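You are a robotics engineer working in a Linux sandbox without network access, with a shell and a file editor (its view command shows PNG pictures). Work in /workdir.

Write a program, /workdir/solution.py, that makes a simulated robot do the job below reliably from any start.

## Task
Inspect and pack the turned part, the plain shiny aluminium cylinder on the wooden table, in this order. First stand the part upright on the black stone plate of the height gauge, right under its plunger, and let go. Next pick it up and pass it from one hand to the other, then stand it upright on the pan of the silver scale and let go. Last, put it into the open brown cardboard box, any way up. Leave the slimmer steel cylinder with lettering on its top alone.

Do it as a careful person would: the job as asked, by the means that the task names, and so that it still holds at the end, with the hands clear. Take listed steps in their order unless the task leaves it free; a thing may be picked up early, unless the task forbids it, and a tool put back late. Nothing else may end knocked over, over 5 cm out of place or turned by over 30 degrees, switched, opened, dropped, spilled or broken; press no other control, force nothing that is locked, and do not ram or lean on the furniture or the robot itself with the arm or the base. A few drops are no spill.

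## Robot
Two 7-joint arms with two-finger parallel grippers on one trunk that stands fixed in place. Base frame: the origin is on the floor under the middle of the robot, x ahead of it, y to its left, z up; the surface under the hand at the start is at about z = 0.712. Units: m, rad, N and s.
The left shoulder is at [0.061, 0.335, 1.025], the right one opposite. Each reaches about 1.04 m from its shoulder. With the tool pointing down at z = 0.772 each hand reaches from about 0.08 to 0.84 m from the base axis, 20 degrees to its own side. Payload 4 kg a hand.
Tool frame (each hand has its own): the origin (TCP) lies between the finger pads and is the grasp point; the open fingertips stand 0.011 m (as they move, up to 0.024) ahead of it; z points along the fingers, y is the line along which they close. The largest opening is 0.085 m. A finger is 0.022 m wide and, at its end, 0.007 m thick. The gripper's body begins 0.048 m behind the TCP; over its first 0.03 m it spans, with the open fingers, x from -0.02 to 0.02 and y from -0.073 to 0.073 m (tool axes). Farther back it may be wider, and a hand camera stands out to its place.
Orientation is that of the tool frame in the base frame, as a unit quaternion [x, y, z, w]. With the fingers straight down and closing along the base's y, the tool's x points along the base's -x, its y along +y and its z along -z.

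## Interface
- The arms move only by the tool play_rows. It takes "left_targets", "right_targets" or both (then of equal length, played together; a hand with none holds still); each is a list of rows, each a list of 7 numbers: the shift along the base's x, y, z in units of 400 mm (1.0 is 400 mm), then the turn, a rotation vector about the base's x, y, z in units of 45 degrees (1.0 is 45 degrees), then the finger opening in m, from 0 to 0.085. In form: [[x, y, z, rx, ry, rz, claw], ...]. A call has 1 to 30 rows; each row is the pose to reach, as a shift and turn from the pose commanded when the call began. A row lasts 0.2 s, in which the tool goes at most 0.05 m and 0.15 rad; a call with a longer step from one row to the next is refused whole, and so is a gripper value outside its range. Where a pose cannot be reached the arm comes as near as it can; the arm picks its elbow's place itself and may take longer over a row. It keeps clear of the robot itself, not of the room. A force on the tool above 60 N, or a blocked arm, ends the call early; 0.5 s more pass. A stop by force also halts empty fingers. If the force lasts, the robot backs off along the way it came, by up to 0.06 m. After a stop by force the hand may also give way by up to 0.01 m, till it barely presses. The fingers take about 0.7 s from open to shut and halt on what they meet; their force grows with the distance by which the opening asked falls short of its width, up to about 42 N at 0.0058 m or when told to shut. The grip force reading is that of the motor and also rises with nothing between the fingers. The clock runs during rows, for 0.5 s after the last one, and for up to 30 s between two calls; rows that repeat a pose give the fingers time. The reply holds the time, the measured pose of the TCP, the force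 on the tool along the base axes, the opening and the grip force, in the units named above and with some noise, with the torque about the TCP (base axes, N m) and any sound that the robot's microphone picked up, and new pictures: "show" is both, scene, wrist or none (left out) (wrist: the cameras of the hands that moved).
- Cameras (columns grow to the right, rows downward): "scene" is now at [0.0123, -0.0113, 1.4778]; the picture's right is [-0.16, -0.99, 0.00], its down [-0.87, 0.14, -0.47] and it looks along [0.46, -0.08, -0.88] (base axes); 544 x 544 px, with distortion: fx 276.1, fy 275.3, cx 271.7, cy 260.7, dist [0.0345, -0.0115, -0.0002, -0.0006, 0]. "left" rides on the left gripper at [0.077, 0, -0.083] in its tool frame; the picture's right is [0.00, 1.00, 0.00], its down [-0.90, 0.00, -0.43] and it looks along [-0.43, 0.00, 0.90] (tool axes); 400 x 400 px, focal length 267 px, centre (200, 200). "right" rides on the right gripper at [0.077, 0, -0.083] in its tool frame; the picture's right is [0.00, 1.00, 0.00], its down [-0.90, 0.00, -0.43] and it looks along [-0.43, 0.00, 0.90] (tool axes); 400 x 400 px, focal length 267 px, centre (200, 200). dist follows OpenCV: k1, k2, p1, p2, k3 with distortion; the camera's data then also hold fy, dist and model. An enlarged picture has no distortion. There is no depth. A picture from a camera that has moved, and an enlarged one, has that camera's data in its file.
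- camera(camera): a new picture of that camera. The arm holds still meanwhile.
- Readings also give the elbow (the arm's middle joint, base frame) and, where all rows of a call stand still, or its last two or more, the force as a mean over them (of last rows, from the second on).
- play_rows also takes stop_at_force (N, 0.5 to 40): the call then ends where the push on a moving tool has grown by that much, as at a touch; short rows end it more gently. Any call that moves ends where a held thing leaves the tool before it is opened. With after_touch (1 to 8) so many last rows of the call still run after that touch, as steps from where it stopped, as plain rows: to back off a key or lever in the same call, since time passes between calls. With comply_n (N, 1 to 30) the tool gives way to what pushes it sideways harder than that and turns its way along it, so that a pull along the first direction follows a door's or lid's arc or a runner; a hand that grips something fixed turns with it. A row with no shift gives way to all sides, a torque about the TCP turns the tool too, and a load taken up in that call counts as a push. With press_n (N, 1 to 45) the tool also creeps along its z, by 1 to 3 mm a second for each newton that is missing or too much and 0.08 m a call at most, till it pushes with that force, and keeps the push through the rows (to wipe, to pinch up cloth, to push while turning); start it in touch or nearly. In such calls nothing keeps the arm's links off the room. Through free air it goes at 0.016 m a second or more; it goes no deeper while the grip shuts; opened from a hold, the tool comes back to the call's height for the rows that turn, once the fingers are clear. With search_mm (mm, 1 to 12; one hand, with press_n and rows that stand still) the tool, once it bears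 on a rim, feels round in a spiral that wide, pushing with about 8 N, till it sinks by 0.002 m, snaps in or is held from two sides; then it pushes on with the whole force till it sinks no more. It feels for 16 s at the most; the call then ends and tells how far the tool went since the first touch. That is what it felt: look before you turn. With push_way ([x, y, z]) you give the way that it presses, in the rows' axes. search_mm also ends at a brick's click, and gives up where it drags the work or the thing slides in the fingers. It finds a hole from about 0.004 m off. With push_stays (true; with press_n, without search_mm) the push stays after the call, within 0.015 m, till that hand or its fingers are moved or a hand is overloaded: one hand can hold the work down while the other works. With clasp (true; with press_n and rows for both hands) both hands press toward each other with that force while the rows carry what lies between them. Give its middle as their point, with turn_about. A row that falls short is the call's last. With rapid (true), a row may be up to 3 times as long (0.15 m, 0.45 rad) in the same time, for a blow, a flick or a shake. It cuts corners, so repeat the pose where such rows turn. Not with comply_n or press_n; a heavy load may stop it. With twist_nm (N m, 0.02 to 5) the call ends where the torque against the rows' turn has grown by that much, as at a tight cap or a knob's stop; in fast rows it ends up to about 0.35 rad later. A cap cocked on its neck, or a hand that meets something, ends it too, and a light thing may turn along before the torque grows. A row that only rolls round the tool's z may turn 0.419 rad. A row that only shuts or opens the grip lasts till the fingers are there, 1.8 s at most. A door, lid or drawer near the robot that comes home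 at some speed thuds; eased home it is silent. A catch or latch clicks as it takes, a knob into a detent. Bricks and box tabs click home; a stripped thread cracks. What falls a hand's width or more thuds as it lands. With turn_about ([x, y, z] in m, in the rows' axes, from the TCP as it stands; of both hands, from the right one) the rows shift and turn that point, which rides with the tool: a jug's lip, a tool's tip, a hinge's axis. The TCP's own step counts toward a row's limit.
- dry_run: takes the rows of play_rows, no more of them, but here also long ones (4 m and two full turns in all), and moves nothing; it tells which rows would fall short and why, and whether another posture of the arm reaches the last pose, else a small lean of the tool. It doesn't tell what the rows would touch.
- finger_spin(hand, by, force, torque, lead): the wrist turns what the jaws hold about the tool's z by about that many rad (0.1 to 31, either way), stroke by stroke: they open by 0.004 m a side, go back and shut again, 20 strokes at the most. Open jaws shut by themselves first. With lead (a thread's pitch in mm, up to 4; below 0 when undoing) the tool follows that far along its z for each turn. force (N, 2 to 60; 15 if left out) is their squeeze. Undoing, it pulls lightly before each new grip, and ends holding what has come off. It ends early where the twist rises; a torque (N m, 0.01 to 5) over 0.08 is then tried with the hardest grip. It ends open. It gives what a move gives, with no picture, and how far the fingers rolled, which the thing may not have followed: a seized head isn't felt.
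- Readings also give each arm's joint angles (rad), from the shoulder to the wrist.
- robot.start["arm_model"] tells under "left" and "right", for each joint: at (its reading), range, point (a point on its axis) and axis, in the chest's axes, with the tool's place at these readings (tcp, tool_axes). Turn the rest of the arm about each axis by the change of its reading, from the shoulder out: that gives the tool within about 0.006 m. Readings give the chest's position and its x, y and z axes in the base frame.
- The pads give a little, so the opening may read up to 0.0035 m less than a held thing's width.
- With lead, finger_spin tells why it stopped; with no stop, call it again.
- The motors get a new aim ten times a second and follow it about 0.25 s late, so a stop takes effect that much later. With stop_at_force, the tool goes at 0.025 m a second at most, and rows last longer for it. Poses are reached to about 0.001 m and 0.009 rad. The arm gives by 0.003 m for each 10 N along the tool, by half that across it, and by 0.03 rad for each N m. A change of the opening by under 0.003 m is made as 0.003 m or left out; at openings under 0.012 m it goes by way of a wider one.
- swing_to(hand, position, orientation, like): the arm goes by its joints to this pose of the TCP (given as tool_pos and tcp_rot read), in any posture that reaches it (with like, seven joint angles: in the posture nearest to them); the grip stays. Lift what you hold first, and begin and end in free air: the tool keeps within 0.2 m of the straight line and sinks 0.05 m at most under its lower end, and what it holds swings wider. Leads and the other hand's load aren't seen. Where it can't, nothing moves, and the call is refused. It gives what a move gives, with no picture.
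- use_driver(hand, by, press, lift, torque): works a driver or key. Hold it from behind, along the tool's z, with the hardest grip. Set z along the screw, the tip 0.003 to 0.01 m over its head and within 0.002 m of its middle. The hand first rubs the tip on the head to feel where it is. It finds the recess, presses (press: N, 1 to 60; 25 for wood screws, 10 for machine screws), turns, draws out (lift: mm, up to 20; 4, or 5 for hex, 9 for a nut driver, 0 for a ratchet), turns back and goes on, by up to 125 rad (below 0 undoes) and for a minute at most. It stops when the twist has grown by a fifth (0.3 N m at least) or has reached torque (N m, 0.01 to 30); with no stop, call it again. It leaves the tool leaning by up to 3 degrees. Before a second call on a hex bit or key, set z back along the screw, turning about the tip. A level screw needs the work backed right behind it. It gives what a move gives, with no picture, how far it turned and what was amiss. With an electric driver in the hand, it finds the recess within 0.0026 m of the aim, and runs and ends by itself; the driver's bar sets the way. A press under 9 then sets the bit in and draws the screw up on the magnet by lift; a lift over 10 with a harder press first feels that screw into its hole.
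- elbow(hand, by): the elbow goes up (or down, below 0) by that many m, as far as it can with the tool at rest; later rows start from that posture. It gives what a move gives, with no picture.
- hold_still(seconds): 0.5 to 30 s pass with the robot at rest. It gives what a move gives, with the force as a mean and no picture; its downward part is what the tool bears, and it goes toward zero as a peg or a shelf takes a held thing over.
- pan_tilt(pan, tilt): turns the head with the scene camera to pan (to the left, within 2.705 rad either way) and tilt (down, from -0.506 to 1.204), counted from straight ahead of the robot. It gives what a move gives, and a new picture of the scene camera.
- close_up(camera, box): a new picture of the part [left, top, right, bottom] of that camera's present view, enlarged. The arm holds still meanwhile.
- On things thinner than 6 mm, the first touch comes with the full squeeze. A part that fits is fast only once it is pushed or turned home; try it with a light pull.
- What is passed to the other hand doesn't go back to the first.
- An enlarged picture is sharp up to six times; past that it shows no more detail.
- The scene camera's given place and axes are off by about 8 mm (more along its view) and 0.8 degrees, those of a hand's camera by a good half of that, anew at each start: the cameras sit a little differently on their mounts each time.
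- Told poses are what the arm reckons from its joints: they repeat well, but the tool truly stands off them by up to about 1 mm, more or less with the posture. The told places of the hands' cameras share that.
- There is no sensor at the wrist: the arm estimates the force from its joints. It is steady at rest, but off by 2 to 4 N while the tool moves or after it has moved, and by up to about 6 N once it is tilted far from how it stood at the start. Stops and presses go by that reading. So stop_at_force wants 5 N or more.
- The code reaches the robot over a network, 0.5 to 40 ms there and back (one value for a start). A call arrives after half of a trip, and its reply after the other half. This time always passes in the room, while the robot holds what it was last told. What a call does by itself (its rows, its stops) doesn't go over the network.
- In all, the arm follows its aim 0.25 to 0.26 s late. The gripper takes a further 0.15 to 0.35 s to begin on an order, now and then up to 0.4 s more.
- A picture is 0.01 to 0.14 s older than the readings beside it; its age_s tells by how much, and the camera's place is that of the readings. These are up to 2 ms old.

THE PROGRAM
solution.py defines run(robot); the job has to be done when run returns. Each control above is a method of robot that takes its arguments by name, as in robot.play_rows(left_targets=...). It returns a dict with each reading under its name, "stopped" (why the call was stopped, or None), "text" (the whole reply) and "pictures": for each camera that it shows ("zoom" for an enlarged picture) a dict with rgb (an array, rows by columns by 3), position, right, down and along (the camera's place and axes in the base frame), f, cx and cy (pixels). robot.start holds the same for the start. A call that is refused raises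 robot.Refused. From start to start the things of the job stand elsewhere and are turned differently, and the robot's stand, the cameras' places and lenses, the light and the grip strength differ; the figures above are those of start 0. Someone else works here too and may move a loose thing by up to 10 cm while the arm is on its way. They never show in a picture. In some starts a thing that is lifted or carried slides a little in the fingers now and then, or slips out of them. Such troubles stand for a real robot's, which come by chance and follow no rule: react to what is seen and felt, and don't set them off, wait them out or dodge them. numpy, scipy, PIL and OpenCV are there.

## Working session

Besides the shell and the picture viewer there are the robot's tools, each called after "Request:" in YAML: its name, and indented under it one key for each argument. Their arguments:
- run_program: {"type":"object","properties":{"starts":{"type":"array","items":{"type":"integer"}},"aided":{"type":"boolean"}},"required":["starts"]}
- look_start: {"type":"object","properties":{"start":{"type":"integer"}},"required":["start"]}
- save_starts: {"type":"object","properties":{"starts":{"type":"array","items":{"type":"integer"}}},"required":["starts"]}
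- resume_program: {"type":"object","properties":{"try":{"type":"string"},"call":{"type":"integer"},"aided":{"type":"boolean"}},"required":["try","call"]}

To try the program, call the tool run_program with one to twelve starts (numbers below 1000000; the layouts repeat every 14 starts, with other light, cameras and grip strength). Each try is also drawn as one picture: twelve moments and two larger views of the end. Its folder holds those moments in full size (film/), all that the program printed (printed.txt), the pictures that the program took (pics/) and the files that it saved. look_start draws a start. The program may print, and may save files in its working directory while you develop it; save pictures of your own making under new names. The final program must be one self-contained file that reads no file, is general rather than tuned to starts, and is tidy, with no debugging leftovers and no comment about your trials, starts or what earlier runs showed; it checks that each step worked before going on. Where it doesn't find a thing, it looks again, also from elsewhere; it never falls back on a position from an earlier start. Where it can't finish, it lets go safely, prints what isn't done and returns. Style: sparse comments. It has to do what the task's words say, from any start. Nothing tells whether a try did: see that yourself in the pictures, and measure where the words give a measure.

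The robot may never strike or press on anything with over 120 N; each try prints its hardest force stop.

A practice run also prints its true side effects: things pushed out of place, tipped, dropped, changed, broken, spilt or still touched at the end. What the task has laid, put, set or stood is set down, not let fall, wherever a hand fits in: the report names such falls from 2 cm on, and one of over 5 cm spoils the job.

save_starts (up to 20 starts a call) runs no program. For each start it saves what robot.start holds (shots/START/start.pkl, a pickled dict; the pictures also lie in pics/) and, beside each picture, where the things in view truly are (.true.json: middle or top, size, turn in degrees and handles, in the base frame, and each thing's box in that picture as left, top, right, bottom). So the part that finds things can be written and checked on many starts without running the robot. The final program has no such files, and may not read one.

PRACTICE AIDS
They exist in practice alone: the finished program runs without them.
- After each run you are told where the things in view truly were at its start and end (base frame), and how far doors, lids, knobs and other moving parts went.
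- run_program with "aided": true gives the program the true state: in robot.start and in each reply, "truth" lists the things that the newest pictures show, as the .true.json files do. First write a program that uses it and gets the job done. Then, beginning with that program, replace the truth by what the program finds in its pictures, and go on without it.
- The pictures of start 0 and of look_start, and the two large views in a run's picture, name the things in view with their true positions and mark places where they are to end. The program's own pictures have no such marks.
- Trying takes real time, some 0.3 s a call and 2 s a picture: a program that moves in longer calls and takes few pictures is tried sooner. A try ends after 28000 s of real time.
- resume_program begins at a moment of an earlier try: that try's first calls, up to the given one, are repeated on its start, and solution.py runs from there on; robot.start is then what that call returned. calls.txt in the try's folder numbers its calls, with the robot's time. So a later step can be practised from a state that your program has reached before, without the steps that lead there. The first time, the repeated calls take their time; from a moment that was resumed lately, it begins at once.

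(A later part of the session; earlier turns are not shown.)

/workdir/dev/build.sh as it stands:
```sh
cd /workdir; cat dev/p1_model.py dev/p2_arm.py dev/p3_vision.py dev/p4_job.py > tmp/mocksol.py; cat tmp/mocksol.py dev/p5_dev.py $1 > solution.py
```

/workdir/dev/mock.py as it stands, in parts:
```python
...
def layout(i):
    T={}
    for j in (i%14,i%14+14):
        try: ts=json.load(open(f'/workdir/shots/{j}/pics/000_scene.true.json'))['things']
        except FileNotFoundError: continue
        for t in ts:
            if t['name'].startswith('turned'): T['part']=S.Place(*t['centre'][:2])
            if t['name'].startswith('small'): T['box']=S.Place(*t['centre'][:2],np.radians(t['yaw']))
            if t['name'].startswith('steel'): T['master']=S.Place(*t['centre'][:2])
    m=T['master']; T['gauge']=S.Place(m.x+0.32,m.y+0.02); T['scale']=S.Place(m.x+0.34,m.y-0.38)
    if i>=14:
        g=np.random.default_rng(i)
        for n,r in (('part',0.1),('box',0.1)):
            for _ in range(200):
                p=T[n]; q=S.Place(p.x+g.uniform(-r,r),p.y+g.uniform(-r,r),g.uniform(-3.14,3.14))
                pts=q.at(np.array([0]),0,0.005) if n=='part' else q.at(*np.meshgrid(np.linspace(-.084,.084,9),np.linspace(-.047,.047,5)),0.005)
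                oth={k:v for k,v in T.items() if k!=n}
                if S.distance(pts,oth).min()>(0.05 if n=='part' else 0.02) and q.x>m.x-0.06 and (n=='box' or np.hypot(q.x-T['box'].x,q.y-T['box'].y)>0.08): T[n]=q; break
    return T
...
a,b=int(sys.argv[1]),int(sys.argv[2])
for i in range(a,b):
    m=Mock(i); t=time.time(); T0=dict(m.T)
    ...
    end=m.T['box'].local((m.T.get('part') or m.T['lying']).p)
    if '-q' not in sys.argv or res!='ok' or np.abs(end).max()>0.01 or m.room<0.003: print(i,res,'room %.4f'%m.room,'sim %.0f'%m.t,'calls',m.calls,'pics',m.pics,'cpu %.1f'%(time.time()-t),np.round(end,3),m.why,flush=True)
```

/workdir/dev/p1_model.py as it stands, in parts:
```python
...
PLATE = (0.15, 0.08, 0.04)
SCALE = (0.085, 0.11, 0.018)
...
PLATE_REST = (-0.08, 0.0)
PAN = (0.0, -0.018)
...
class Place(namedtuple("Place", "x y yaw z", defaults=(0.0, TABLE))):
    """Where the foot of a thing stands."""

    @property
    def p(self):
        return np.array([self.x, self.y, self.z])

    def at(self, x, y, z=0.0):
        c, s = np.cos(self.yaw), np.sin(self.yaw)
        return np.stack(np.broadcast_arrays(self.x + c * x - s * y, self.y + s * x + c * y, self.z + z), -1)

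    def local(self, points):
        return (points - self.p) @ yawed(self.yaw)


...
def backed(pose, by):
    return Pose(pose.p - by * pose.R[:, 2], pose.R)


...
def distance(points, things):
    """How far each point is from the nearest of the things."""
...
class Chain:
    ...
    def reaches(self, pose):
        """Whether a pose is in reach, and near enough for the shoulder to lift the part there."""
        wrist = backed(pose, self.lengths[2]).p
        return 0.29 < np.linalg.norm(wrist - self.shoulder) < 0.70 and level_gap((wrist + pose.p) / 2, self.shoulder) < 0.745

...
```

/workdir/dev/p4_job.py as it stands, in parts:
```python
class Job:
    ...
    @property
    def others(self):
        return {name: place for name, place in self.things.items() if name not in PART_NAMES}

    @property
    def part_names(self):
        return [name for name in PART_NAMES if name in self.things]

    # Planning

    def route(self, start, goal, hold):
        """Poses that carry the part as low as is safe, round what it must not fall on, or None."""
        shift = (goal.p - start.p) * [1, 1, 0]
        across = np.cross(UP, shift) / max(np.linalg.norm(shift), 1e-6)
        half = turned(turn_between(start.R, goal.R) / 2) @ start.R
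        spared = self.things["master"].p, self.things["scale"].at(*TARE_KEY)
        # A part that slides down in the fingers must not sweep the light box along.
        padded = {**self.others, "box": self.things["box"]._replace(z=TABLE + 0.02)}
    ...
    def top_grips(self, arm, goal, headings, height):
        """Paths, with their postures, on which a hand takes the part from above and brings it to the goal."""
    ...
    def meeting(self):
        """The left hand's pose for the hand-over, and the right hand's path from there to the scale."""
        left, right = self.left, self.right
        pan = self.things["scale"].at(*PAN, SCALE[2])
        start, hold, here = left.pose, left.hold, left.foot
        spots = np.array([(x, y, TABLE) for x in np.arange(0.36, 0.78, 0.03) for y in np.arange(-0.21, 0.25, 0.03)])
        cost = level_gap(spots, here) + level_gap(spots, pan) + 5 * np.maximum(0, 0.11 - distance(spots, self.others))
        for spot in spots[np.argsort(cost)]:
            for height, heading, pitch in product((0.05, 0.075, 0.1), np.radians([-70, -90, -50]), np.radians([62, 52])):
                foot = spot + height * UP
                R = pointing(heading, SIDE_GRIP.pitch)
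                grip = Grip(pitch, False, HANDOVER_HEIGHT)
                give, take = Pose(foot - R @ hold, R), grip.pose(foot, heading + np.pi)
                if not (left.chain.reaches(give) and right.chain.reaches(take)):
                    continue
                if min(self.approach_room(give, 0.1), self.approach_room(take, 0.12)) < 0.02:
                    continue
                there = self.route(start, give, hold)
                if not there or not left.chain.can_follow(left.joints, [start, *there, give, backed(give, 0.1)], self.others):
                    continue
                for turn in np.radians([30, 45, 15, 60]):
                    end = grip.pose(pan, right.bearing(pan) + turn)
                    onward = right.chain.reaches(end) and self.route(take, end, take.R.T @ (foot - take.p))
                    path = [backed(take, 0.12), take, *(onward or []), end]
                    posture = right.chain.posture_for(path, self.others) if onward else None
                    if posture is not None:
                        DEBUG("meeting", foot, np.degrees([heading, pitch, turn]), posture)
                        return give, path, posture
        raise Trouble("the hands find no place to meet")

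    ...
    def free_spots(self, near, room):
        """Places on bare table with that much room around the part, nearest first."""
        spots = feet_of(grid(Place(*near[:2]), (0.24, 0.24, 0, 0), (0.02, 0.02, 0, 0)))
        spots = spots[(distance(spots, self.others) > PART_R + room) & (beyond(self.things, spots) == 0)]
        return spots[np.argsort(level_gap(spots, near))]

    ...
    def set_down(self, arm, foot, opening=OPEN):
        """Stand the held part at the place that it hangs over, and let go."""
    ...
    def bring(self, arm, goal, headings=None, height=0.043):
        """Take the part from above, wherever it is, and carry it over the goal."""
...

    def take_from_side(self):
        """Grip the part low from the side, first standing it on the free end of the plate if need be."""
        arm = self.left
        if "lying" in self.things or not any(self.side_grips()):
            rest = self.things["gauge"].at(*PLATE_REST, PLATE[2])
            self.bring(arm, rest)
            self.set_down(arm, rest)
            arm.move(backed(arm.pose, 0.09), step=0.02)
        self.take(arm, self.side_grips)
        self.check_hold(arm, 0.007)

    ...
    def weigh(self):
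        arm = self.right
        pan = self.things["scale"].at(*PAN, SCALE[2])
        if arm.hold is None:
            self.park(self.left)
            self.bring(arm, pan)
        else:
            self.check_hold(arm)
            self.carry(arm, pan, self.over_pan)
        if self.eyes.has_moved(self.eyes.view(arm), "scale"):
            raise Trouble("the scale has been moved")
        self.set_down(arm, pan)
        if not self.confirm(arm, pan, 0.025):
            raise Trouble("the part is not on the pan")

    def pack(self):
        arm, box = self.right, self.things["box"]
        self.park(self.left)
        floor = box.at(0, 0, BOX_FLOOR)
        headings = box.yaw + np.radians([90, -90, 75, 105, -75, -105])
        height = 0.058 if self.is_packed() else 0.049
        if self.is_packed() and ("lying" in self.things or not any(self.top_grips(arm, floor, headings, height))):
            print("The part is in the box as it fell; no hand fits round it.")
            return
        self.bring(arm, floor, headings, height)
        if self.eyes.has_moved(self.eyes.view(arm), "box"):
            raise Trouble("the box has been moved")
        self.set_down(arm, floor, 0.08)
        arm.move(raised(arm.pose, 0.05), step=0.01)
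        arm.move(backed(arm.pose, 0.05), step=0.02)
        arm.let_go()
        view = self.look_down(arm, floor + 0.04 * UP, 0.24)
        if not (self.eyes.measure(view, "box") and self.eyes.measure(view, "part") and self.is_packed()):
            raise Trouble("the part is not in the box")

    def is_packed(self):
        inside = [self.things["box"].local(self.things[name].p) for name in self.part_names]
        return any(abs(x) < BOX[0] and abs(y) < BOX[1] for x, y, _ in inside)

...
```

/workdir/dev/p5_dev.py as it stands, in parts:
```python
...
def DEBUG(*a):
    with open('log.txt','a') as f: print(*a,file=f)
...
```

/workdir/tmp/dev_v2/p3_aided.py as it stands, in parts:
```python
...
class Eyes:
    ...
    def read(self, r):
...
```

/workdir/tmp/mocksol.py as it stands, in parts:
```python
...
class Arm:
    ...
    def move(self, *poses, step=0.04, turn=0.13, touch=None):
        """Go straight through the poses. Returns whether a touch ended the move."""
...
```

```bash
cd /workdir; python3 - <<'EOF'
s=open('dev/p1_model.py').read()
s=s.replace("self.shoulder) < 0.745","self.shoulder) < 0.75")
open('dev/p1_model.py','w').write(s)
s=open('dev/p4_job.py').read()
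s=s.replace('''    # Planning
''','''    @property
    def pan(self):
        """The middle of the scale's pan, or a little nearer where the arm would have to stretch."""
        middle = self.things["scale"].at(*PAN, SCALE[2])
        way = (self.right.chain.shoulder - middle) * [1, 1, 0]
        far = np.linalg.norm(way)
        return middle + way / far * np.clip(far - 0.812, 0, 0.025)

    # Planning
''')
s=s.replace('''        left, right = self.left, self.right
        pan = self.things["scale"].at(*PAN, SCALE[2])
''','''        left, right, pan = self.left, self.right, self.pan
''')
s=s.replace('''        arm = self.right
        pan = self.things["scale"].at(*PAN, SCALE[2])
''','''        arm, pan = self.right, self.pan
''')
s=s.replace('''    def take_from_side(self):''','''    def shift(self, arm, foot):
        self.bring(arm, foot)
        self.set_down(arm, foot)
        arm.move(backed(arm.pose, 0.09), step=0.02)

    def take_from_side(self):''')
s=s.replace('''            rest = self.things["gauge"].at(*PLATE_REST, PLATE[2])
            self.bring(arm, rest)
            self.set_down(arm, rest)
            arm.move(backed(arm.pose, 0.09), step=0.02)
''','''            self.shift(arm, self.things["gauge"].at(*PLATE_REST, PLATE[2]))
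''')
s=s.replace('''        if self.is_packed() and ("lying" in self.things or not any(self.top_grips(arm, floor, headings, height))):
            print("The part is in the box as it fell; no hand fits round it.")
            return
''','''        awkward = "lying" in self.things or not any(self.top_grips(arm, floor, headings, height))
        if awkward and self.is_packed():
            print("The part is in the box as it fell; no hand fits round it.")
            return
        if awkward and "part" in self.things:
            self.shift(arm, self.free_spots((floor + self.things["part"].p) / 2, 0.05)[0])
''')
open('dev/p4_job.py','w').write(s)
EOF
sh dev/build.sh; export OMP_NUM_THREADS=1; (python3 dev/mock.py 5 6 -v > tmp/o0 & python3 dev/mock.py 8 9 -v > tmp/o1; wait); cat tmp/o0 tmp/o1 | grep "top grip\|meeting\|^[0-9]" | cut -c1-150; time (python3 dev/mock.py 0 70 -q > tmp/o0 & python3 dev/mock.py 70 140 -q > tmp/o1; wait); cat tmp/o0 tmp/o1 | cut -c1-300
```

```text
    top grip left [ 90.         -19.91736275] True 0.02 [-0.03165328  0.74441635 -0.66038349  1.43371163  0.47849212  1.12690477
    meeting [0.66  0.18  0.787] [-90.  52.  30.] [ 0.20523873  1.01207189 -0.52473609  0.85232896 -0.17844059  1.04593726
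    top grip right [60.         20.48413217] True 0.02 [ 0.07081826  0.89500243 -0.57850577  1.21925323  0.72859445  0.67319001
    top grip right [60.         20.48413217] True 0.02 [ 0.07081826  0.89500243 -0.57850577  1.21925323  0.72859445  0.67319001
5 ok room 0.0085 sim 209 calls 98 pics 53 cpu 3.6 [-0.     0.     0.004] 
    top grip left [ 60.         -32.68160224] True 0.02 [ 0.25909626  0.88522928 -0.58589387  1.34256028  0.82612914  0.5908776
    meeting [0.72  0.03  0.787] [-90.  52.  30.] [-0.00776652  1.0641961  -0.50706841  0.72499318 -0.21666566  1.25869865
    top grip right [60.          9.61995568] True 0.02 [-0.11801944  0.89751464 -0.57899994  1.21432299  0.72844001  0.67544376
    top grip right [60.          9.61995568] True 0.02 [-0.11801944  0.89751464 -0.57899994  1.21432299  0.72844001  0.67544376
8 ok room 0.0084 sim 204 calls 99 pics 56 cpu 3.3 [ 0.    -0.     0.004] 
real	4m6.541s
user	8m3.181s
sys	0m3.282s
```

```bash
cd /workdir; python3 - <<'EOF'
s=open('dev/mock.py').read()
s=s.replace('''    if i>=14:
        g=''','''    if '-f' in sys.argv:
        g=np.random.default_rng(i); p=T['part']
        for _ in range(500):
            a=g.uniform(-2.0,0.6); q=S.Place(p.x+0.1*np.cos(a),p.y+0.1*np.sin(a))
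            if S.distance(q.p+[0,0,0.005],{k:v for k,v in T.items() if k!='part'})>0.04: T['part']=q; break
    elif i>=14:
        g=''')
s=s.replace("for i in range(a,b):","for i in range(a,b,14 if '-f' in sys.argv else 1):").replace("np.round(end,3),m.why,","np.round(end,3),m.why,T0['part'].p[:2].round(3),")
open('dev/mock.py','w').write(s)
EOF
export OMP_NUM_THREADS=1; (python3 dev/mock.py 8 200 -f > tmp/o0 & (python3 dev/mock.py 11 100 -f; python3 dev/mock.py 1 100 -f) > tmp/o1; wait); cat tmp/o0 tmp/o1 | cut -c1-250
```

```text
8 ok room 0.0084 sim 205 calls 100 pics 57 cpu 3.5 [ 0.    -0.     0.004]  [ 0.711 -0.191]
22 ok room 0.0084 sim 203 calls 98 pics 56 cpu 3.5 [ 0.    -0.     0.004]  [ 0.735 -0.192]
36 ok room 0.0084 sim 203 calls 98 pics 56 cpu 3.4 [ 0.    -0.     0.004]  [ 0.73  -0.192]
50 ok room 0.0084 sim 205 calls 100 pics 57 cpu 3.6 [ 0.    -0.     0.004]  [ 0.745 -0.19 ]
64 ok room 0.0084 sim 213 calls 102 pics 57 cpu 3.7 [ 0.    -0.     0.004]  [ 0.7   -0.189]
78 ok room 0.0084 sim 205 calls 100 pics 57 cpu 3.4 [ 0.    -0.     0.004]  [ 0.744 -0.19 ]
92 ok room 0.0084 sim 205 calls 100 pics 57 cpu 3.2 [ 0.    -0.     0.004]  [ 0.703 -0.189]
106 ok room 0.0084 sim 213 calls 102 pics 57 cpu 3.4 [ 0.    -0.     0.004]  [ 0.694 -0.187]
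120 ok room 0.0084 sim 213 calls 102 pics 57 cpu 3.3 [ 0.    -0.     0.004]  [ 0.698 -0.188]
134 ok room 0.0084 sim 203 calls 98 pics 56 cpu 3.0 [ 0.    -0.     0.004]  [ 0.736 -0.192]
148 ok room 0.0084 sim 205 calls 100 pics 57 cpu 3.1 [ 0.    -0.     0.004]  [ 0.74  -0.191]
162 ok room 0.0084 sim 206 calls 100 pics 57 cpu 3.2 [ 0.    -0.     0.004]  [ 0.702 -0.189]
176 ok room 0.0084 sim 205 calls 100 pics 57 cpu 3.3 [ 0.    -0.     0.004]  [ 0.722 -0.192]
190 ok room 0.0084 sim 205 calls 100 pics 57 cpu 3.5 [ 0.    -0.     0.004]  [ 0.705 -0.19 ]
11 ok room 0.0101 sim 206 calls 96 pics 51 cpu 3.5 [0.    0.    0.004]  [0.682 0.018]
25 ok room 0.0101 sim 206 calls 96 pics 51 cpu 3.5 [0.    0.    0.004]  [0.69  0.018]
39 ok room 0.0101 sim 206 calls 96 pics 51 cpu 3.3 [0.    0.    0.004]  [0.768 0.054]
53 ok room 0.0101 sim 207 calls 96 pics 51 cpu 3.4 [0.    0.    0.004]  [0.652 0.026]
67 ok room 0.0101 sim 206 calls 96 pics 51 cpu 3.4 [0.    0.    0.004]  [0.751 0.038]
81 ok room 0.0101 sim 206 calls 96 pics 51 cpu 3.4 [0.    0.    0.004]  [0.755 0.041]
95 ok room 0.0101 sim 206 calls 96 pics 51 cpu 3.2 [0.    0.    0.004]  [0.774 0.062]
1 ok room 0.0101 sim 214 calls 102 pics 57 cpu 4.1 [-0.    -0.     0.004]  [ 0.598 -0.143]
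15 ok room 0.0101 sim 214 calls 102 pics 57 cpu 3.9 [-0.    -0.     0.004]  [ 0.572 -0.138]
29 ok room 0.0101 sim 214 calls 102 pics 57 cpu 3.7 [-0.    -0.     0.004]  [ 0.574 -0.139]
43 ok room 0.0101 sim 214 calls 102 pics 57 cpu 3.8 [-0.    -0.     0.004]  [ 0.572 -0.138]
57 ok room 0.0101 sim 214 calls 102 pics 57 cpu 3.9 [-0.    -0.     0.004]  [ 0.601 -0.143]
71 ok room 0.0101 sim 214 calls 102 pics 57 cpu 4.5 [-0.    -0.     0.004]  [ 0.613 -0.142]
85 ok room 0.0101 sim 214 calls 102 pics 57 cpu 4.1 [-0.    -0.     0.004]  [ 0.572 -0.138]
99 ok room 0.0101 sim 213 calls 102 pics 57 cpu 3.9 [-0.    -0.     0.004]  [ 0.571 -0.138]
```

Request:
run_program:
  starts: [64,66,67,68,69,70,71,72,73,74,75,78]
  aided: true

```text
start 64: the program ran to its end; ended at 256 s after 163 calls; force stops 0; side effects: none; picture: runs/024_start64/film.png
truly, at the start (base frame, m): turned aluminium part middle [0.726, -0.092, 0.746], turned -146.0 degrees; measuring spot top [0.887, 0.22, 0.752], turned -180.0 degrees; bench scale pan top [0.872, -0.198, 0.73], turned 180.0 degrees; small shipping box middle [0.441, -0.146, 0.751], turned -172.0 degrees; steel setting master middle [0.532, 0.2, 0.746], turned 180.0 degrees
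truly, at the end (base frame, m): turned aluminium part middle [0.443, -0.147, 0.75], turned -162.0 degrees; measuring spot top [0.887, 0.22, 0.752], turned -180.0 degrees; bench scale pan top [0.872, -0.198, 0.73], turned -180.0 degrees; small shipping box middle [0.441, -0.146, 0.751], turned -172.0 degrees
truly, parts that move: bench scale tare button slides from 0 (shut) to 2 (open) mm: -0 at the start, -0 to -0 on the way, -0 at the end; zero button slides from 0 (shut) to 4 (open) mm: -0 at the start, -0 to -0 on the way, -0 at the end; gauge plunger slides from 0 (shut) to 10 (open) mm: -0 at the start, -0 to 0.8 on the way, -0 at the end
Done.

start 66: the program ran to its end; ended at 252 s after 160 calls; force stops 0; side effects: none; picture: runs/024_start66/film.png
truly, at the start (base frame, m): turned aluminium part middle [0.401, -0.086, 0.746], turned 76.0 degrees; measuring spot top [0.755, 0.115, 0.752], turned 180.0 degrees; bench scale pan top [0.74, -0.303, 0.73], turned 180.0 degrees; small shipping box middle [0.438, -0.324, 0.751], turned -59.0 degrees; zero button middle [0.742, 0.127, 0.89], slid to -0.0 (shut 0.0, open 0.004); gauge plunger middle [0.76, 0.115, 0.831], slid to -0.0 (shut 0.0, open 0.01); steel setting master middle [0.4, 0.095, 0.746], turned 180.0 degrees; height gauge middle [0.72, 0.115, 0.832], turned 180.0 degrees; bench scale tare button middle [0.685, -0.199, 0.731], slid to -0.0 (shut 0.0, open 0.002)
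truly, at the end (base frame, m): turned aluminium part middle [0.439, -0.324, 0.75], turned -20.0 degrees; measuring spot top [0.755, 0.115, 0.752], turned 180.0 degrees; bench scale pan top [0.74, -0.303, 0.73], turned 180.0 degrees; small shipping box middle [0.438, -0.324, 0.751], turned -59.0 degrees
truly, parts that move: zero button slides from 0 (shut) to 4 (open) mm: -0 at the start, -0 to -0 on the way, -0 at the end; gauge plunger slides from 0 (shut) to 10 (open) mm: -0 at the start, -0 to 0.8 on the way, -0 at the end; bench scale tare button slides from 0 (shut) to 2 (open) mm: -0 at the start, -0 to -0 on the way, -0 at the end
Done.

start 67: the program ran to its end; ended at 256 s after 161 calls; force stops 0; side effects: none; picture: runs/024_start67/film.png
truly, at the start (base frame, m): turned aluminium part middle [0.691, 0.118, 0.746], turned 179.0 degrees; measuring spot top [0.805, 0.252, 0.752], turned -180.0 degrees; bench scale pan top [0.79, -0.166, 0.73], turned 180.0 degrees; small shipping box middle [0.495, -0.216, 0.751], turned 173.0 degrees; steel setting master middle [0.45, 0.232, 0.746], turned 180.0 degrees; zero button middle [0.792, 0.264, 0.89], slid to -0.0 (shut 0.0, open 0.004); gauge plunger middle [0.81, 0.252, 0.831], slid to -0.0 (shut 0.0, open 0.01); height gauge middle [0.77, 0.252, 0.832], turned -180.0 degrees
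truly, at the end (base frame, m): turned aluminium part middle [0.497, -0.216, 0.75], turned 148.0 degrees; measuring spot top [0.805, 0.252, 0.752], turned -180.0 degrees; bench scale pan top [0.79, -0.166, 0.73], turned -180.0 degrees; small shipping box middle [0.495, -0.216, 0.751], turned 173.0 degrees; steel setting master middle [0.45, 0.232, 0.746], turned 180.0 degrees
truly, parts that move: zero button slides from 0 (shut) to 4 (open) mm: -0 at the start, -0 to -0 on the way, -0 at the end; gauge plunger slides from 0 (shut) to 10 (open) mm: -0 at the start, -0 to 0.8 on the way, -0 at the end; bench scale tare button slides from 0 (shut) to 2 (open) mm: -0 at the start, -0 to -0 on the way, -0 at the end
Done.

start 68: the program ran to its end; ended at 267 s after 159 calls; force stops 0; side effects: none; picture: runs/024_start68/film.png
truly, at the start (base frame, m): turned aluminium part middle [0.518, -0.075, 0.746], turned -73.0 degrees; measuring spot top [0.755, 0.214, 0.752], turned 180.0 degrees; bench scale pan top [0.74, -0.204, 0.73], turned 180.0 degrees; small shipping box middle [0.404, -0.358, 0.751], turned -160.0 degrees; steel setting master middle [0.4, 0.194, 0.746], turned 180.0 degrees; zero button middle [0.742, 0.226, 0.89], slid to -0.0 (shut 0.0, open 0.004)
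truly, at the end (base frame, m): turned aluminium part middle [0.406, -0.362, 0.75], turned 117.0 degrees; measuring spot top [0.755, 0.214, 0.752], turned 180.0 degrees; bench scale pan top [0.74, -0.204, 0.73], turned 180.0 degrees; small shipping box middle [0.404, -0.358, 0.751], turned -160.0 degrees
truly, parts that move: zero button slides from 0 (shut) to 4 (open) mm: -0 at the start, -0 to -0 on the way, -0 at the end; bench scale tare button slides from 0 (shut) to 2 (open) mm: -0 at the start, -0 to -0 on the way, -0 at the end; gauge plunger slides from 0 (shut) to 10 (open) mm: -0 at the start, -0 to 0.9 on the way, -0 at the end
Done.

start 69: the program ran to its end; ended at 264 s after 163 calls; force stops 0; side effects: none; picture: runs/024_start69/film.png
truly, at the start (base frame, m): turned aluminium part middle [0.45, -0.044, 0.746], turned -140.0 degrees; measuring spot top [0.717, 0.22, 0.752], turned 180.0 degrees; bench scale pan top [0.702, -0.198, 0.73], turned 180.0 degrees; small shipping box middle [0.307, -0.445, 0.751], turned 81.0 degrees; steel setting master middle [0.362, 0.2, 0.746], turned 180.0 degrees; bench scale tare button middle [0.647, -0.094, 0.731], slid to -0.0 (shut 0.0, open 0.002); gauge plunger middle [0.722, 0.22, 0.831], slid to -0.0 (shut 0.0, open 0.01)
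truly, at the end (base frame, m): turned aluminium part middle [0.303, -0.445, 0.75], turned -92.0 degrees; measuring spot top [0.717, 0.22, 0.752], turned 180.0 degrees; bench scale pan top [0.702, -0.198, 0.73], turned 180.0 degrees; small shipping box middle [0.307, -0.445, 0.751], turned 81.0 degrees
truly, parts that move: bench scale tare button slides from 0 (shut) to 2 (open) mm: -0 at the start, -0 to -0 on the way, -0 at the end; gauge plunger slides from 0 (shut) to 10 (open) mm: -0 at the start, -0 to 0.8 on the way, -0 at the end; zero button slides from 0 (shut) to 4 (open) mm: -0 at the start, -0 to -0 on the way, -0 at the end
Done.

start 70: the program ran to its end; ended at 261 s after 154 calls; force stops 0; side effects: none; picture: runs/024_start70/film.png
truly, at the start (base frame, m): turned aluminium part middle [0.387, 0.115, 0.746], turned 160.0 degrees; measuring spot top [0.65, 0.32, 0.752], turned 180.0 degrees; bench scale pan top [0.635, -0.098, 0.73], turned 180.0 degrees; small shipping box middle [0.371, -0.329, 0.751], turned -114.0 degrees; zero button middle [0.637, 0.332, 0.89], slid to -0.0 (shut 0.0, open 0.004); gauge plunger middle [0.655, 0.32, 0.831], slid to -0.0 (shut 0.0, open 0.01); bench scale tare button middle [0.58, 0.006, 0.731], slid to -0.0 (shut 0.0, open 0.002); height gauge middle [0.615, 0.32, 0.832], turned 180.0 degrees; bench scale middle [0.635, -0.08, 0.721], turned 180.0 degrees; steel setting master middle [0.295, 0.3, 0.746], turned 180.0 degrees
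truly, at the end (base frame, m): turned aluminium part middle [0.372, -0.329, 0.75], turned 27.0 degrees; measuring spot top [0.65, 0.32, 0.752], turned 180.0 degrees; bench scale pan top [0.635, -0.098, 0.73], turned 180.0 degrees; small shipping box middle [0.371, -0.329, 0.751], turned -114.0 degrees; steel setting master middle [0.295, 0.3, 0.746], turned 180.0 degrees; height gauge middle [0.615, 0.32, 0.832], turned 180.0 degrees
truly, parts that move: zero button slides from 0 (shut) to 4 (open) mm: -0 at the start, -0 to -0 on the way, -0 at the end; gauge plunger slides from 0 (shut) to 10 (open) mm: -0 at the start, -0 to 0.8 on the way, -0 at the end; bench scale tare button slides from 0 (shut) to 2 (open) mm: -0 at the start, -0 to -0 on the way, -0 at the end
Done.

start 71: the program ran to its end; ended at 268 s after 161 calls; force stops 0; side effects: none; picture: runs/024_start71/film.png
truly, at the start (base frame, m): turned aluminium part middle [0.603, -0.043, 0.746], turned -99.0 degrees; measuring spot top [0.755, 0.305, 0.752], turned 180.0 degrees; bench scale pan top [0.74, -0.113, 0.73], turned 180.0 degrees; small shipping box middle [0.402, -0.347, 0.751], turned -90.0 degrees; zero button middle [0.742, 0.317, 0.89], slid to -0.0 (shut 0.0, open 0.004); bench scale tare button middle [0.685, -0.009, 0.731], slid to -0.0 (shut 0.0, open 0.002); gauge plunger middle [0.76, 0.305, 0.831], slid to -0.0 (shut 0.0, open 0.01); steel setting master middle [0.4, 0.285, 0.746], turned 180.0 degrees; bench scale middle [0.74, -0.095, 0.721], turned 180.0 degrees; height gauge middle [0.72, 0.305, 0.832], turned 180.0 degrees
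truly, at the end (base frame, m): turned aluminium part middle [0.402, -0.345, 0.75], turned -65.0 degrees; measuring spot top [0.755, 0.305, 0.752], turned 180.0 degrees; bench scale pan top [0.74, -0.113, 0.73], turned 180.0 degrees; small shipping box middle [0.402, -0.347, 0.751], turned -90.0 degrees; steel setting master middle [0.4, 0.285, 0.746], turned 180.0 degrees
truly, parts that move: zero button slides from 0 (shut) to 4 (open) mm: -0 at the start, -0 to -0 on the way, -0 at the end; bench scale tare button slides from 0 (shut) to 2 (open) mm: -0 at the start, -0 to -0 on the way, -0 at the end; gauge plunger slides from 0 (shut) to 10 (open) mm: -0 at the start, -0 to 0.8 on the way, -0 at the end
Done.

start 72: the program ran to its end; ended at 260 s after 155 calls; force stops 0; side effects: none; picture: runs/024_start72/film.png
truly, at the start (base frame, m): turned aluminium part middle [0.389, 0.088, 0.746], turned 89.0 degrees; measuring spot top [0.705, 0.206, 0.752], turned 180.0 degrees; bench scale pan top [0.69, -0.212, 0.73], turned 180.0 degrees; small shipping box middle [0.325, -0.085, 0.751], turned 141.0 degrees; zero button middle [0.692, 0.218, 0.89], slid to -0.0 (shut 0.0, open 0.004); steel setting master middle [0.35, 0.186, 0.746], turned 180.0 degrees; bench scale tare button middle [0.635, -0.108, 0.731], slid to -0.0 (shut 0.0, open 0.002); gauge plunger middle [0.71, 0.206, 0.831], slid to -0.0 (shut 0.0, open 0.01); bench scale middle [0.69, -0.194, 0.721], turned 180.0 degrees; height gauge middle [0.67, 0.206, 0.832], turned 180.0 degrees
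truly, at the end (base frame, m): turned aluminium part middle [0.326, -0.087, 0.75], turned 15.0 degrees; measuring spot top [0.705, 0.206, 0.752], turned 180.0 degrees; bench scale pan top [0.69, -0.212, 0.73], turned 180.0 degrees; small shipping box middle [0.325, -0.085, 0.751], turned 141.0 degrees
truly, parts that move: zero button slides from 0 (shut) to 4 (open) mm: -0 at the start, -0 to -0 on the way, -0 at the end; bench scale tare button slides from 0 (shut) to 2 (open) mm: -0 at the start, -0 to -0 on the way, -0 at the end; gauge plunger slides from 0 (shut) to 10 (open) mm: -0 at the start, -0 to 0.9 on the way, -0 at the end
Done.

start 73: the program ran to its end; ended at 258 s after 150 calls; force stops 0; side effects: none; picture: runs/024_start73/film.png
truly, at the start (base frame, m): turned aluminium part middle [0.375, 0.069, 0.746], turned 5.0 degrees; measuring spot top [0.705, 0.236, 0.752], turned 180.0 degrees; bench scale pan top [0.69, -0.182, 0.73], turned 180.0 degrees; small shipping box middle [0.442, -0.278, 0.751], turned -157.0 degrees; zero button middle [0.692, 0.248, 0.89], slid to -0.0 (shut 0.0, open 0.004); gauge plunger middle [0.71, 0.236, 0.831], slid to -0.0 (shut 0.0, open 0.01); height gauge middle [0.67, 0.236, 0.832], turned 180.0 degrees; steel setting master middle [0.35, 0.216, 0.746], turned 180.0 degrees; bench scale tare button middle [0.635, -0.078, 0.731], slid to -0.0 (shut 0.0, open 0.002); bench scale middle [0.69, -0.164, 0.721], turned 180.0 degrees
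truly, at the end (base frame, m): turned aluminium part middle [0.442, -0.281, 0.75], turned -151.0 degrees; measuring spot top [0.705, 0.236, 0.752], turned 180.0 degrees; bench scale pan top [0.69, -0.182, 0.73], turned 180.0 degrees; small shipping box middle [0.442, -0.278, 0.751], turned -157.0 degrees; steel setting master middle [0.35, 0.216, 0.746], turned 180.0 degrees
truly, parts that move: zero button slides from 0 (shut) to 4 (open) mm: -0 at the start, -0 to -0 on the way, -0 at the end; gauge plunger slides from 0 (shut) to 10 (open) mm: -0 at the start, -0 to 0.9 on the way, -0 at the end; bench scale tare button slides from 0 (shut) to 2 (open) mm: -0 at the start, -0 to -0 on the way, -0 at the end
Done.

start 74: the program ran to its end; ended at 247 s after 154 calls; force stops 0; side effects: none; picture: runs/024_start74/film.png
truly, at the start (base frame, m): turned aluminium part middle [0.418, -0.076, 0.746], turned 132.0 degrees; measuring spot top [0.685, 0.22, 0.752], turned 180.0 degrees; bench scale pan top [0.67, -0.198, 0.73], turned 180.0 degrees; small shipping box middle [0.425, -0.354, 0.751], turned -23.0 degrees; zero button middle [0.672, 0.232, 0.89], slid to -0.0 (shut 0.0, open 0.004); steel setting master middle [0.33, 0.2, 0.746], turned 180.0 degrees; gauge plunger middle [0.69, 0.22, 0.831], slid to -0.0 (shut 0.0, open 0.01); height gauge middle [0.65, 0.22, 0.832], turned 180.0 degrees; bench scale tare button middle [0.615, -0.094, 0.731], slid to -0.0 (shut 0.0, open 0.002)
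truly, at the end (base frame, m): turned aluminium part middle [0.425, -0.353, 0.75], turned 65.0 degrees; measuring spot top [0.685, 0.22, 0.752], turned 180.0 degrees; bench scale pan top [0.67, -0.198, 0.73], turned 180.0 degrees; small shipping box middle [0.425, -0.354, 0.751], turned -23.0 degrees
truly, parts that move: zero button slides from 0 (shut) to 4 (open) mm: -0 at the start, -0 to -0 on the way, -0 at the end; gauge plunger slides from 0 (shut) to 10 (open) mm: -0 at the start, -0 to 0.8 on the way, -0 at the end; bench scale tare button slides from 0 (shut) to 2 (open) mm: -0 at the start, -0 to -0 on the way, -0 at the end
Done.

start 75: the program ran to its end; ended at 257 s after 158 calls; force stops 0; side effects: none; picture: runs/024_start75/film.png
truly, at the start (base frame, m): turned aluminium part middle [0.555, 0.156, 0.746], turned 138.0 degrees; measuring spot top [0.855, 0.374, 0.752], turned 180.0 degrees; bench scale pan top [0.84, -0.044, 0.73], turned 180.0 degrees; small shipping box middle [0.446, -0.223, 0.751], turned -128.0 degrees; steel setting master middle [0.5, 0.354, 0.746], turned 180.0 degrees
truly, at the end (base frame, m): turned aluminium part middle [0.446, -0.222, 0.75], turned -9.0 degrees; measuring spot top [0.855, 0.374, 0.752], turned 180.0 degrees; bench scale pan top [0.84, -0.044, 0.73], turned 180.0 degrees; small shipping box middle [0.446, -0.223, 0.751], turned -128.0 degrees; steel setting master middle [0.5, 0.354, 0.746], turned 180.0 degrees
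truly, parts that move: bench scale tare button slides from 0 (shut) to 2 (open) mm: -0 at the start, -0 to -0 on the way, -0 at the end; zero button slides from 0 (shut) to 4 (open) mm: -0 at the start, -0 to -0 on the way, -0 at the end; gauge plunger slides from 0 (shut) to 10 (open) mm: -0 at the start, -0 to 0.8 on the way, -0 at the end
Done.

start 78: the program ran to its end; ended at 329 s after 206 calls; force stops 0; side effects: none; picture: runs/024_start78/film.png
truly, at the start (base frame, m): turned aluminium part middle [0.726, -0.092, 0.746], turned -146.0 degrees; measuring spot top [0.887, 0.22, 0.752], turned 180.0 degrees; bench scale pan top [0.872, -0.198, 0.73], turned 180.0 degrees; small shipping box middle [0.441, -0.146, 0.751], turned -172.0 degrees; steel setting master middle [0.532, 0.2, 0.746], turned 180.0 degrees; gauge plunger middle [0.892, 0.22, 0.831], slid to -0.0 (shut 0.0, open 0.01); height gauge middle [0.852, 0.22, 0.832], turned 180.0 degrees
truly, at the end (base frame, m): turned aluminium part middle [0.441, -0.148, 0.75], turned -153.0 degrees; measuring spot top [0.887, 0.22, 0.752], turned 180.0 degrees; bench scale pan top [0.872, -0.198, 0.73], turned 180.0 degrees; small shipping box middle [0.441, -0.146, 0.751], turned -172.0 degrees
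truly, parts that move: gauge plunger slides from 0 (shut) to 10 (open) mm: -0 at the start, -0 to 0.8 on the way, -0 at the end; bench scale tare button slides from 0 (shut) to 2 (open) mm: -0 at the start, -0 to -0 on the way, -0 at the end; zero button slides from 0 (shut) to 4 (open) mm: -0 at the start, -0 to -0 on the way, -0 at the end
Trouble: the part has slid in the left hand
Done.
```

```bash
cd /workdir; cat > dev/final.sh <<'EOF'
cd /workdir; cat dev/p1_model.py dev/p2_arm.py dev/p3_vision.py dev/p4_job.py | grep -v 'DEBUG(' > tmp/final.py
EOF
sh dev/final.sh; wc tmp/final.py; awk 'length>120 {print FILENAME":"FNR": "length}' dev/p[1234]_[mavj]*.py | grep -v aided | tr '\n' ' '; echo; awk 'length>120' tmp/final.py; python3 -m pyflakes tmp/final.py; python3 -m pycodestyle --version; grep -n "#" tmp/final.py
```

```text
 1207  6988 59008 tmp/final.py
dev/p1_model.py:230: 124 dev/p2_arm.py:43: 141 dev/p2_arm.py:87: 123 dev/p3_vision.py:65: 124 dev/p3_vision.py:133: 129 dev/p3_vision.py:215: 125 dev/p3_vision.py:227: 121 dev/p4_job.py:50: 121 dev/p4_job.py:117: 121 dev/p4_job.py:127: 126 dev/p4_job.py:145: 124 dev/p4_job.py:155: 125 dev/p4_job.py:243: 123 dev/p4_job.py:262: 122 
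        return 0.29 < np.linalg.norm(wrist - self.shoulder) < 0.70 and level_gap((wrist + pose.p) / 2, self.shoulder) < 0.75
            track = clearance(between([pose, end], 0.02), things) > tightest and self.chain.follow(posture, [pose, end], 0)
                                                  PART_R * (1 + np.cos(angles + 0.01 * by * on_end))), -1) for by in (0, 1))
        inside, outside = (self.colour(place.at(reach * x, y, z), BLUE).reshape(len(x), 2, -1).mean(-1) for reach in (0.7, 1.35))
        return [View(self.robot.close_up(camera="scene", box=box.astype(int).tolist())["pictures"]["zoom"]) for box in boxes]
        return max((found for view in views for found in view.search(name, places, self.STEPS[name])), default=(0, None))
                    risk = sum(level_gap(feet, spot) < PART_R + 0.03 for spot in spared) + 20 * beyond(self.things, feet)
            for height, heading, pitch in product((0.05, 0.075, 0.1), np.radians([-70, -90, -50]), np.radians([62, 52])):
                if not there or not left.chain.can_follow(left.joints, [start, *there, give, backed(give, 0.1)], self.others):
        for top, room, lean, pitch, camera_up in product(lying.yaw + np.array([0, np.pi]), (0.012, 0.005), (0, 0.25, -0.25),
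                if (arm.chain.reaches(end) and distance(np.linspace(middle, spot, 12) + lift * UP, self.others).min() > 0.052
            if back is not None and arm.move(backed(pose, back), step=0.02 if back else 0.005, touch=None if back else 10):
            if not (self.look(arm, name) or any(self.eyes.measure(view, name, 0.4) for view in self.views_of(arm, name))):
12:# Sizes in m. The gauge's own x runs from its free end to its column; the scale's keys lie at its +y.
34:# Each solid: x, y, half length, half width, corner radius, foot and top over the thing's foot.
295:        self.hold = self.first_hold = None  # the middle of the held part's foot, in tool axes
453:# How a thing's top stands out from the wood: its size, and weights on the logarithms of its colours.
506:        # Edges are complex numbers with twice their angle, so that it does not matter which side is brighter.
549:        if name == "gauge":  # the speckles in the stone must not count as edges
729:    # Planning
737:        # A part that slides down in the fingers must not sweep the light box along.
866:    # Moves
1090:    # The steps of the job
python3.13: No module named pyflakes
python3.13: No module named pycodestyle
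```

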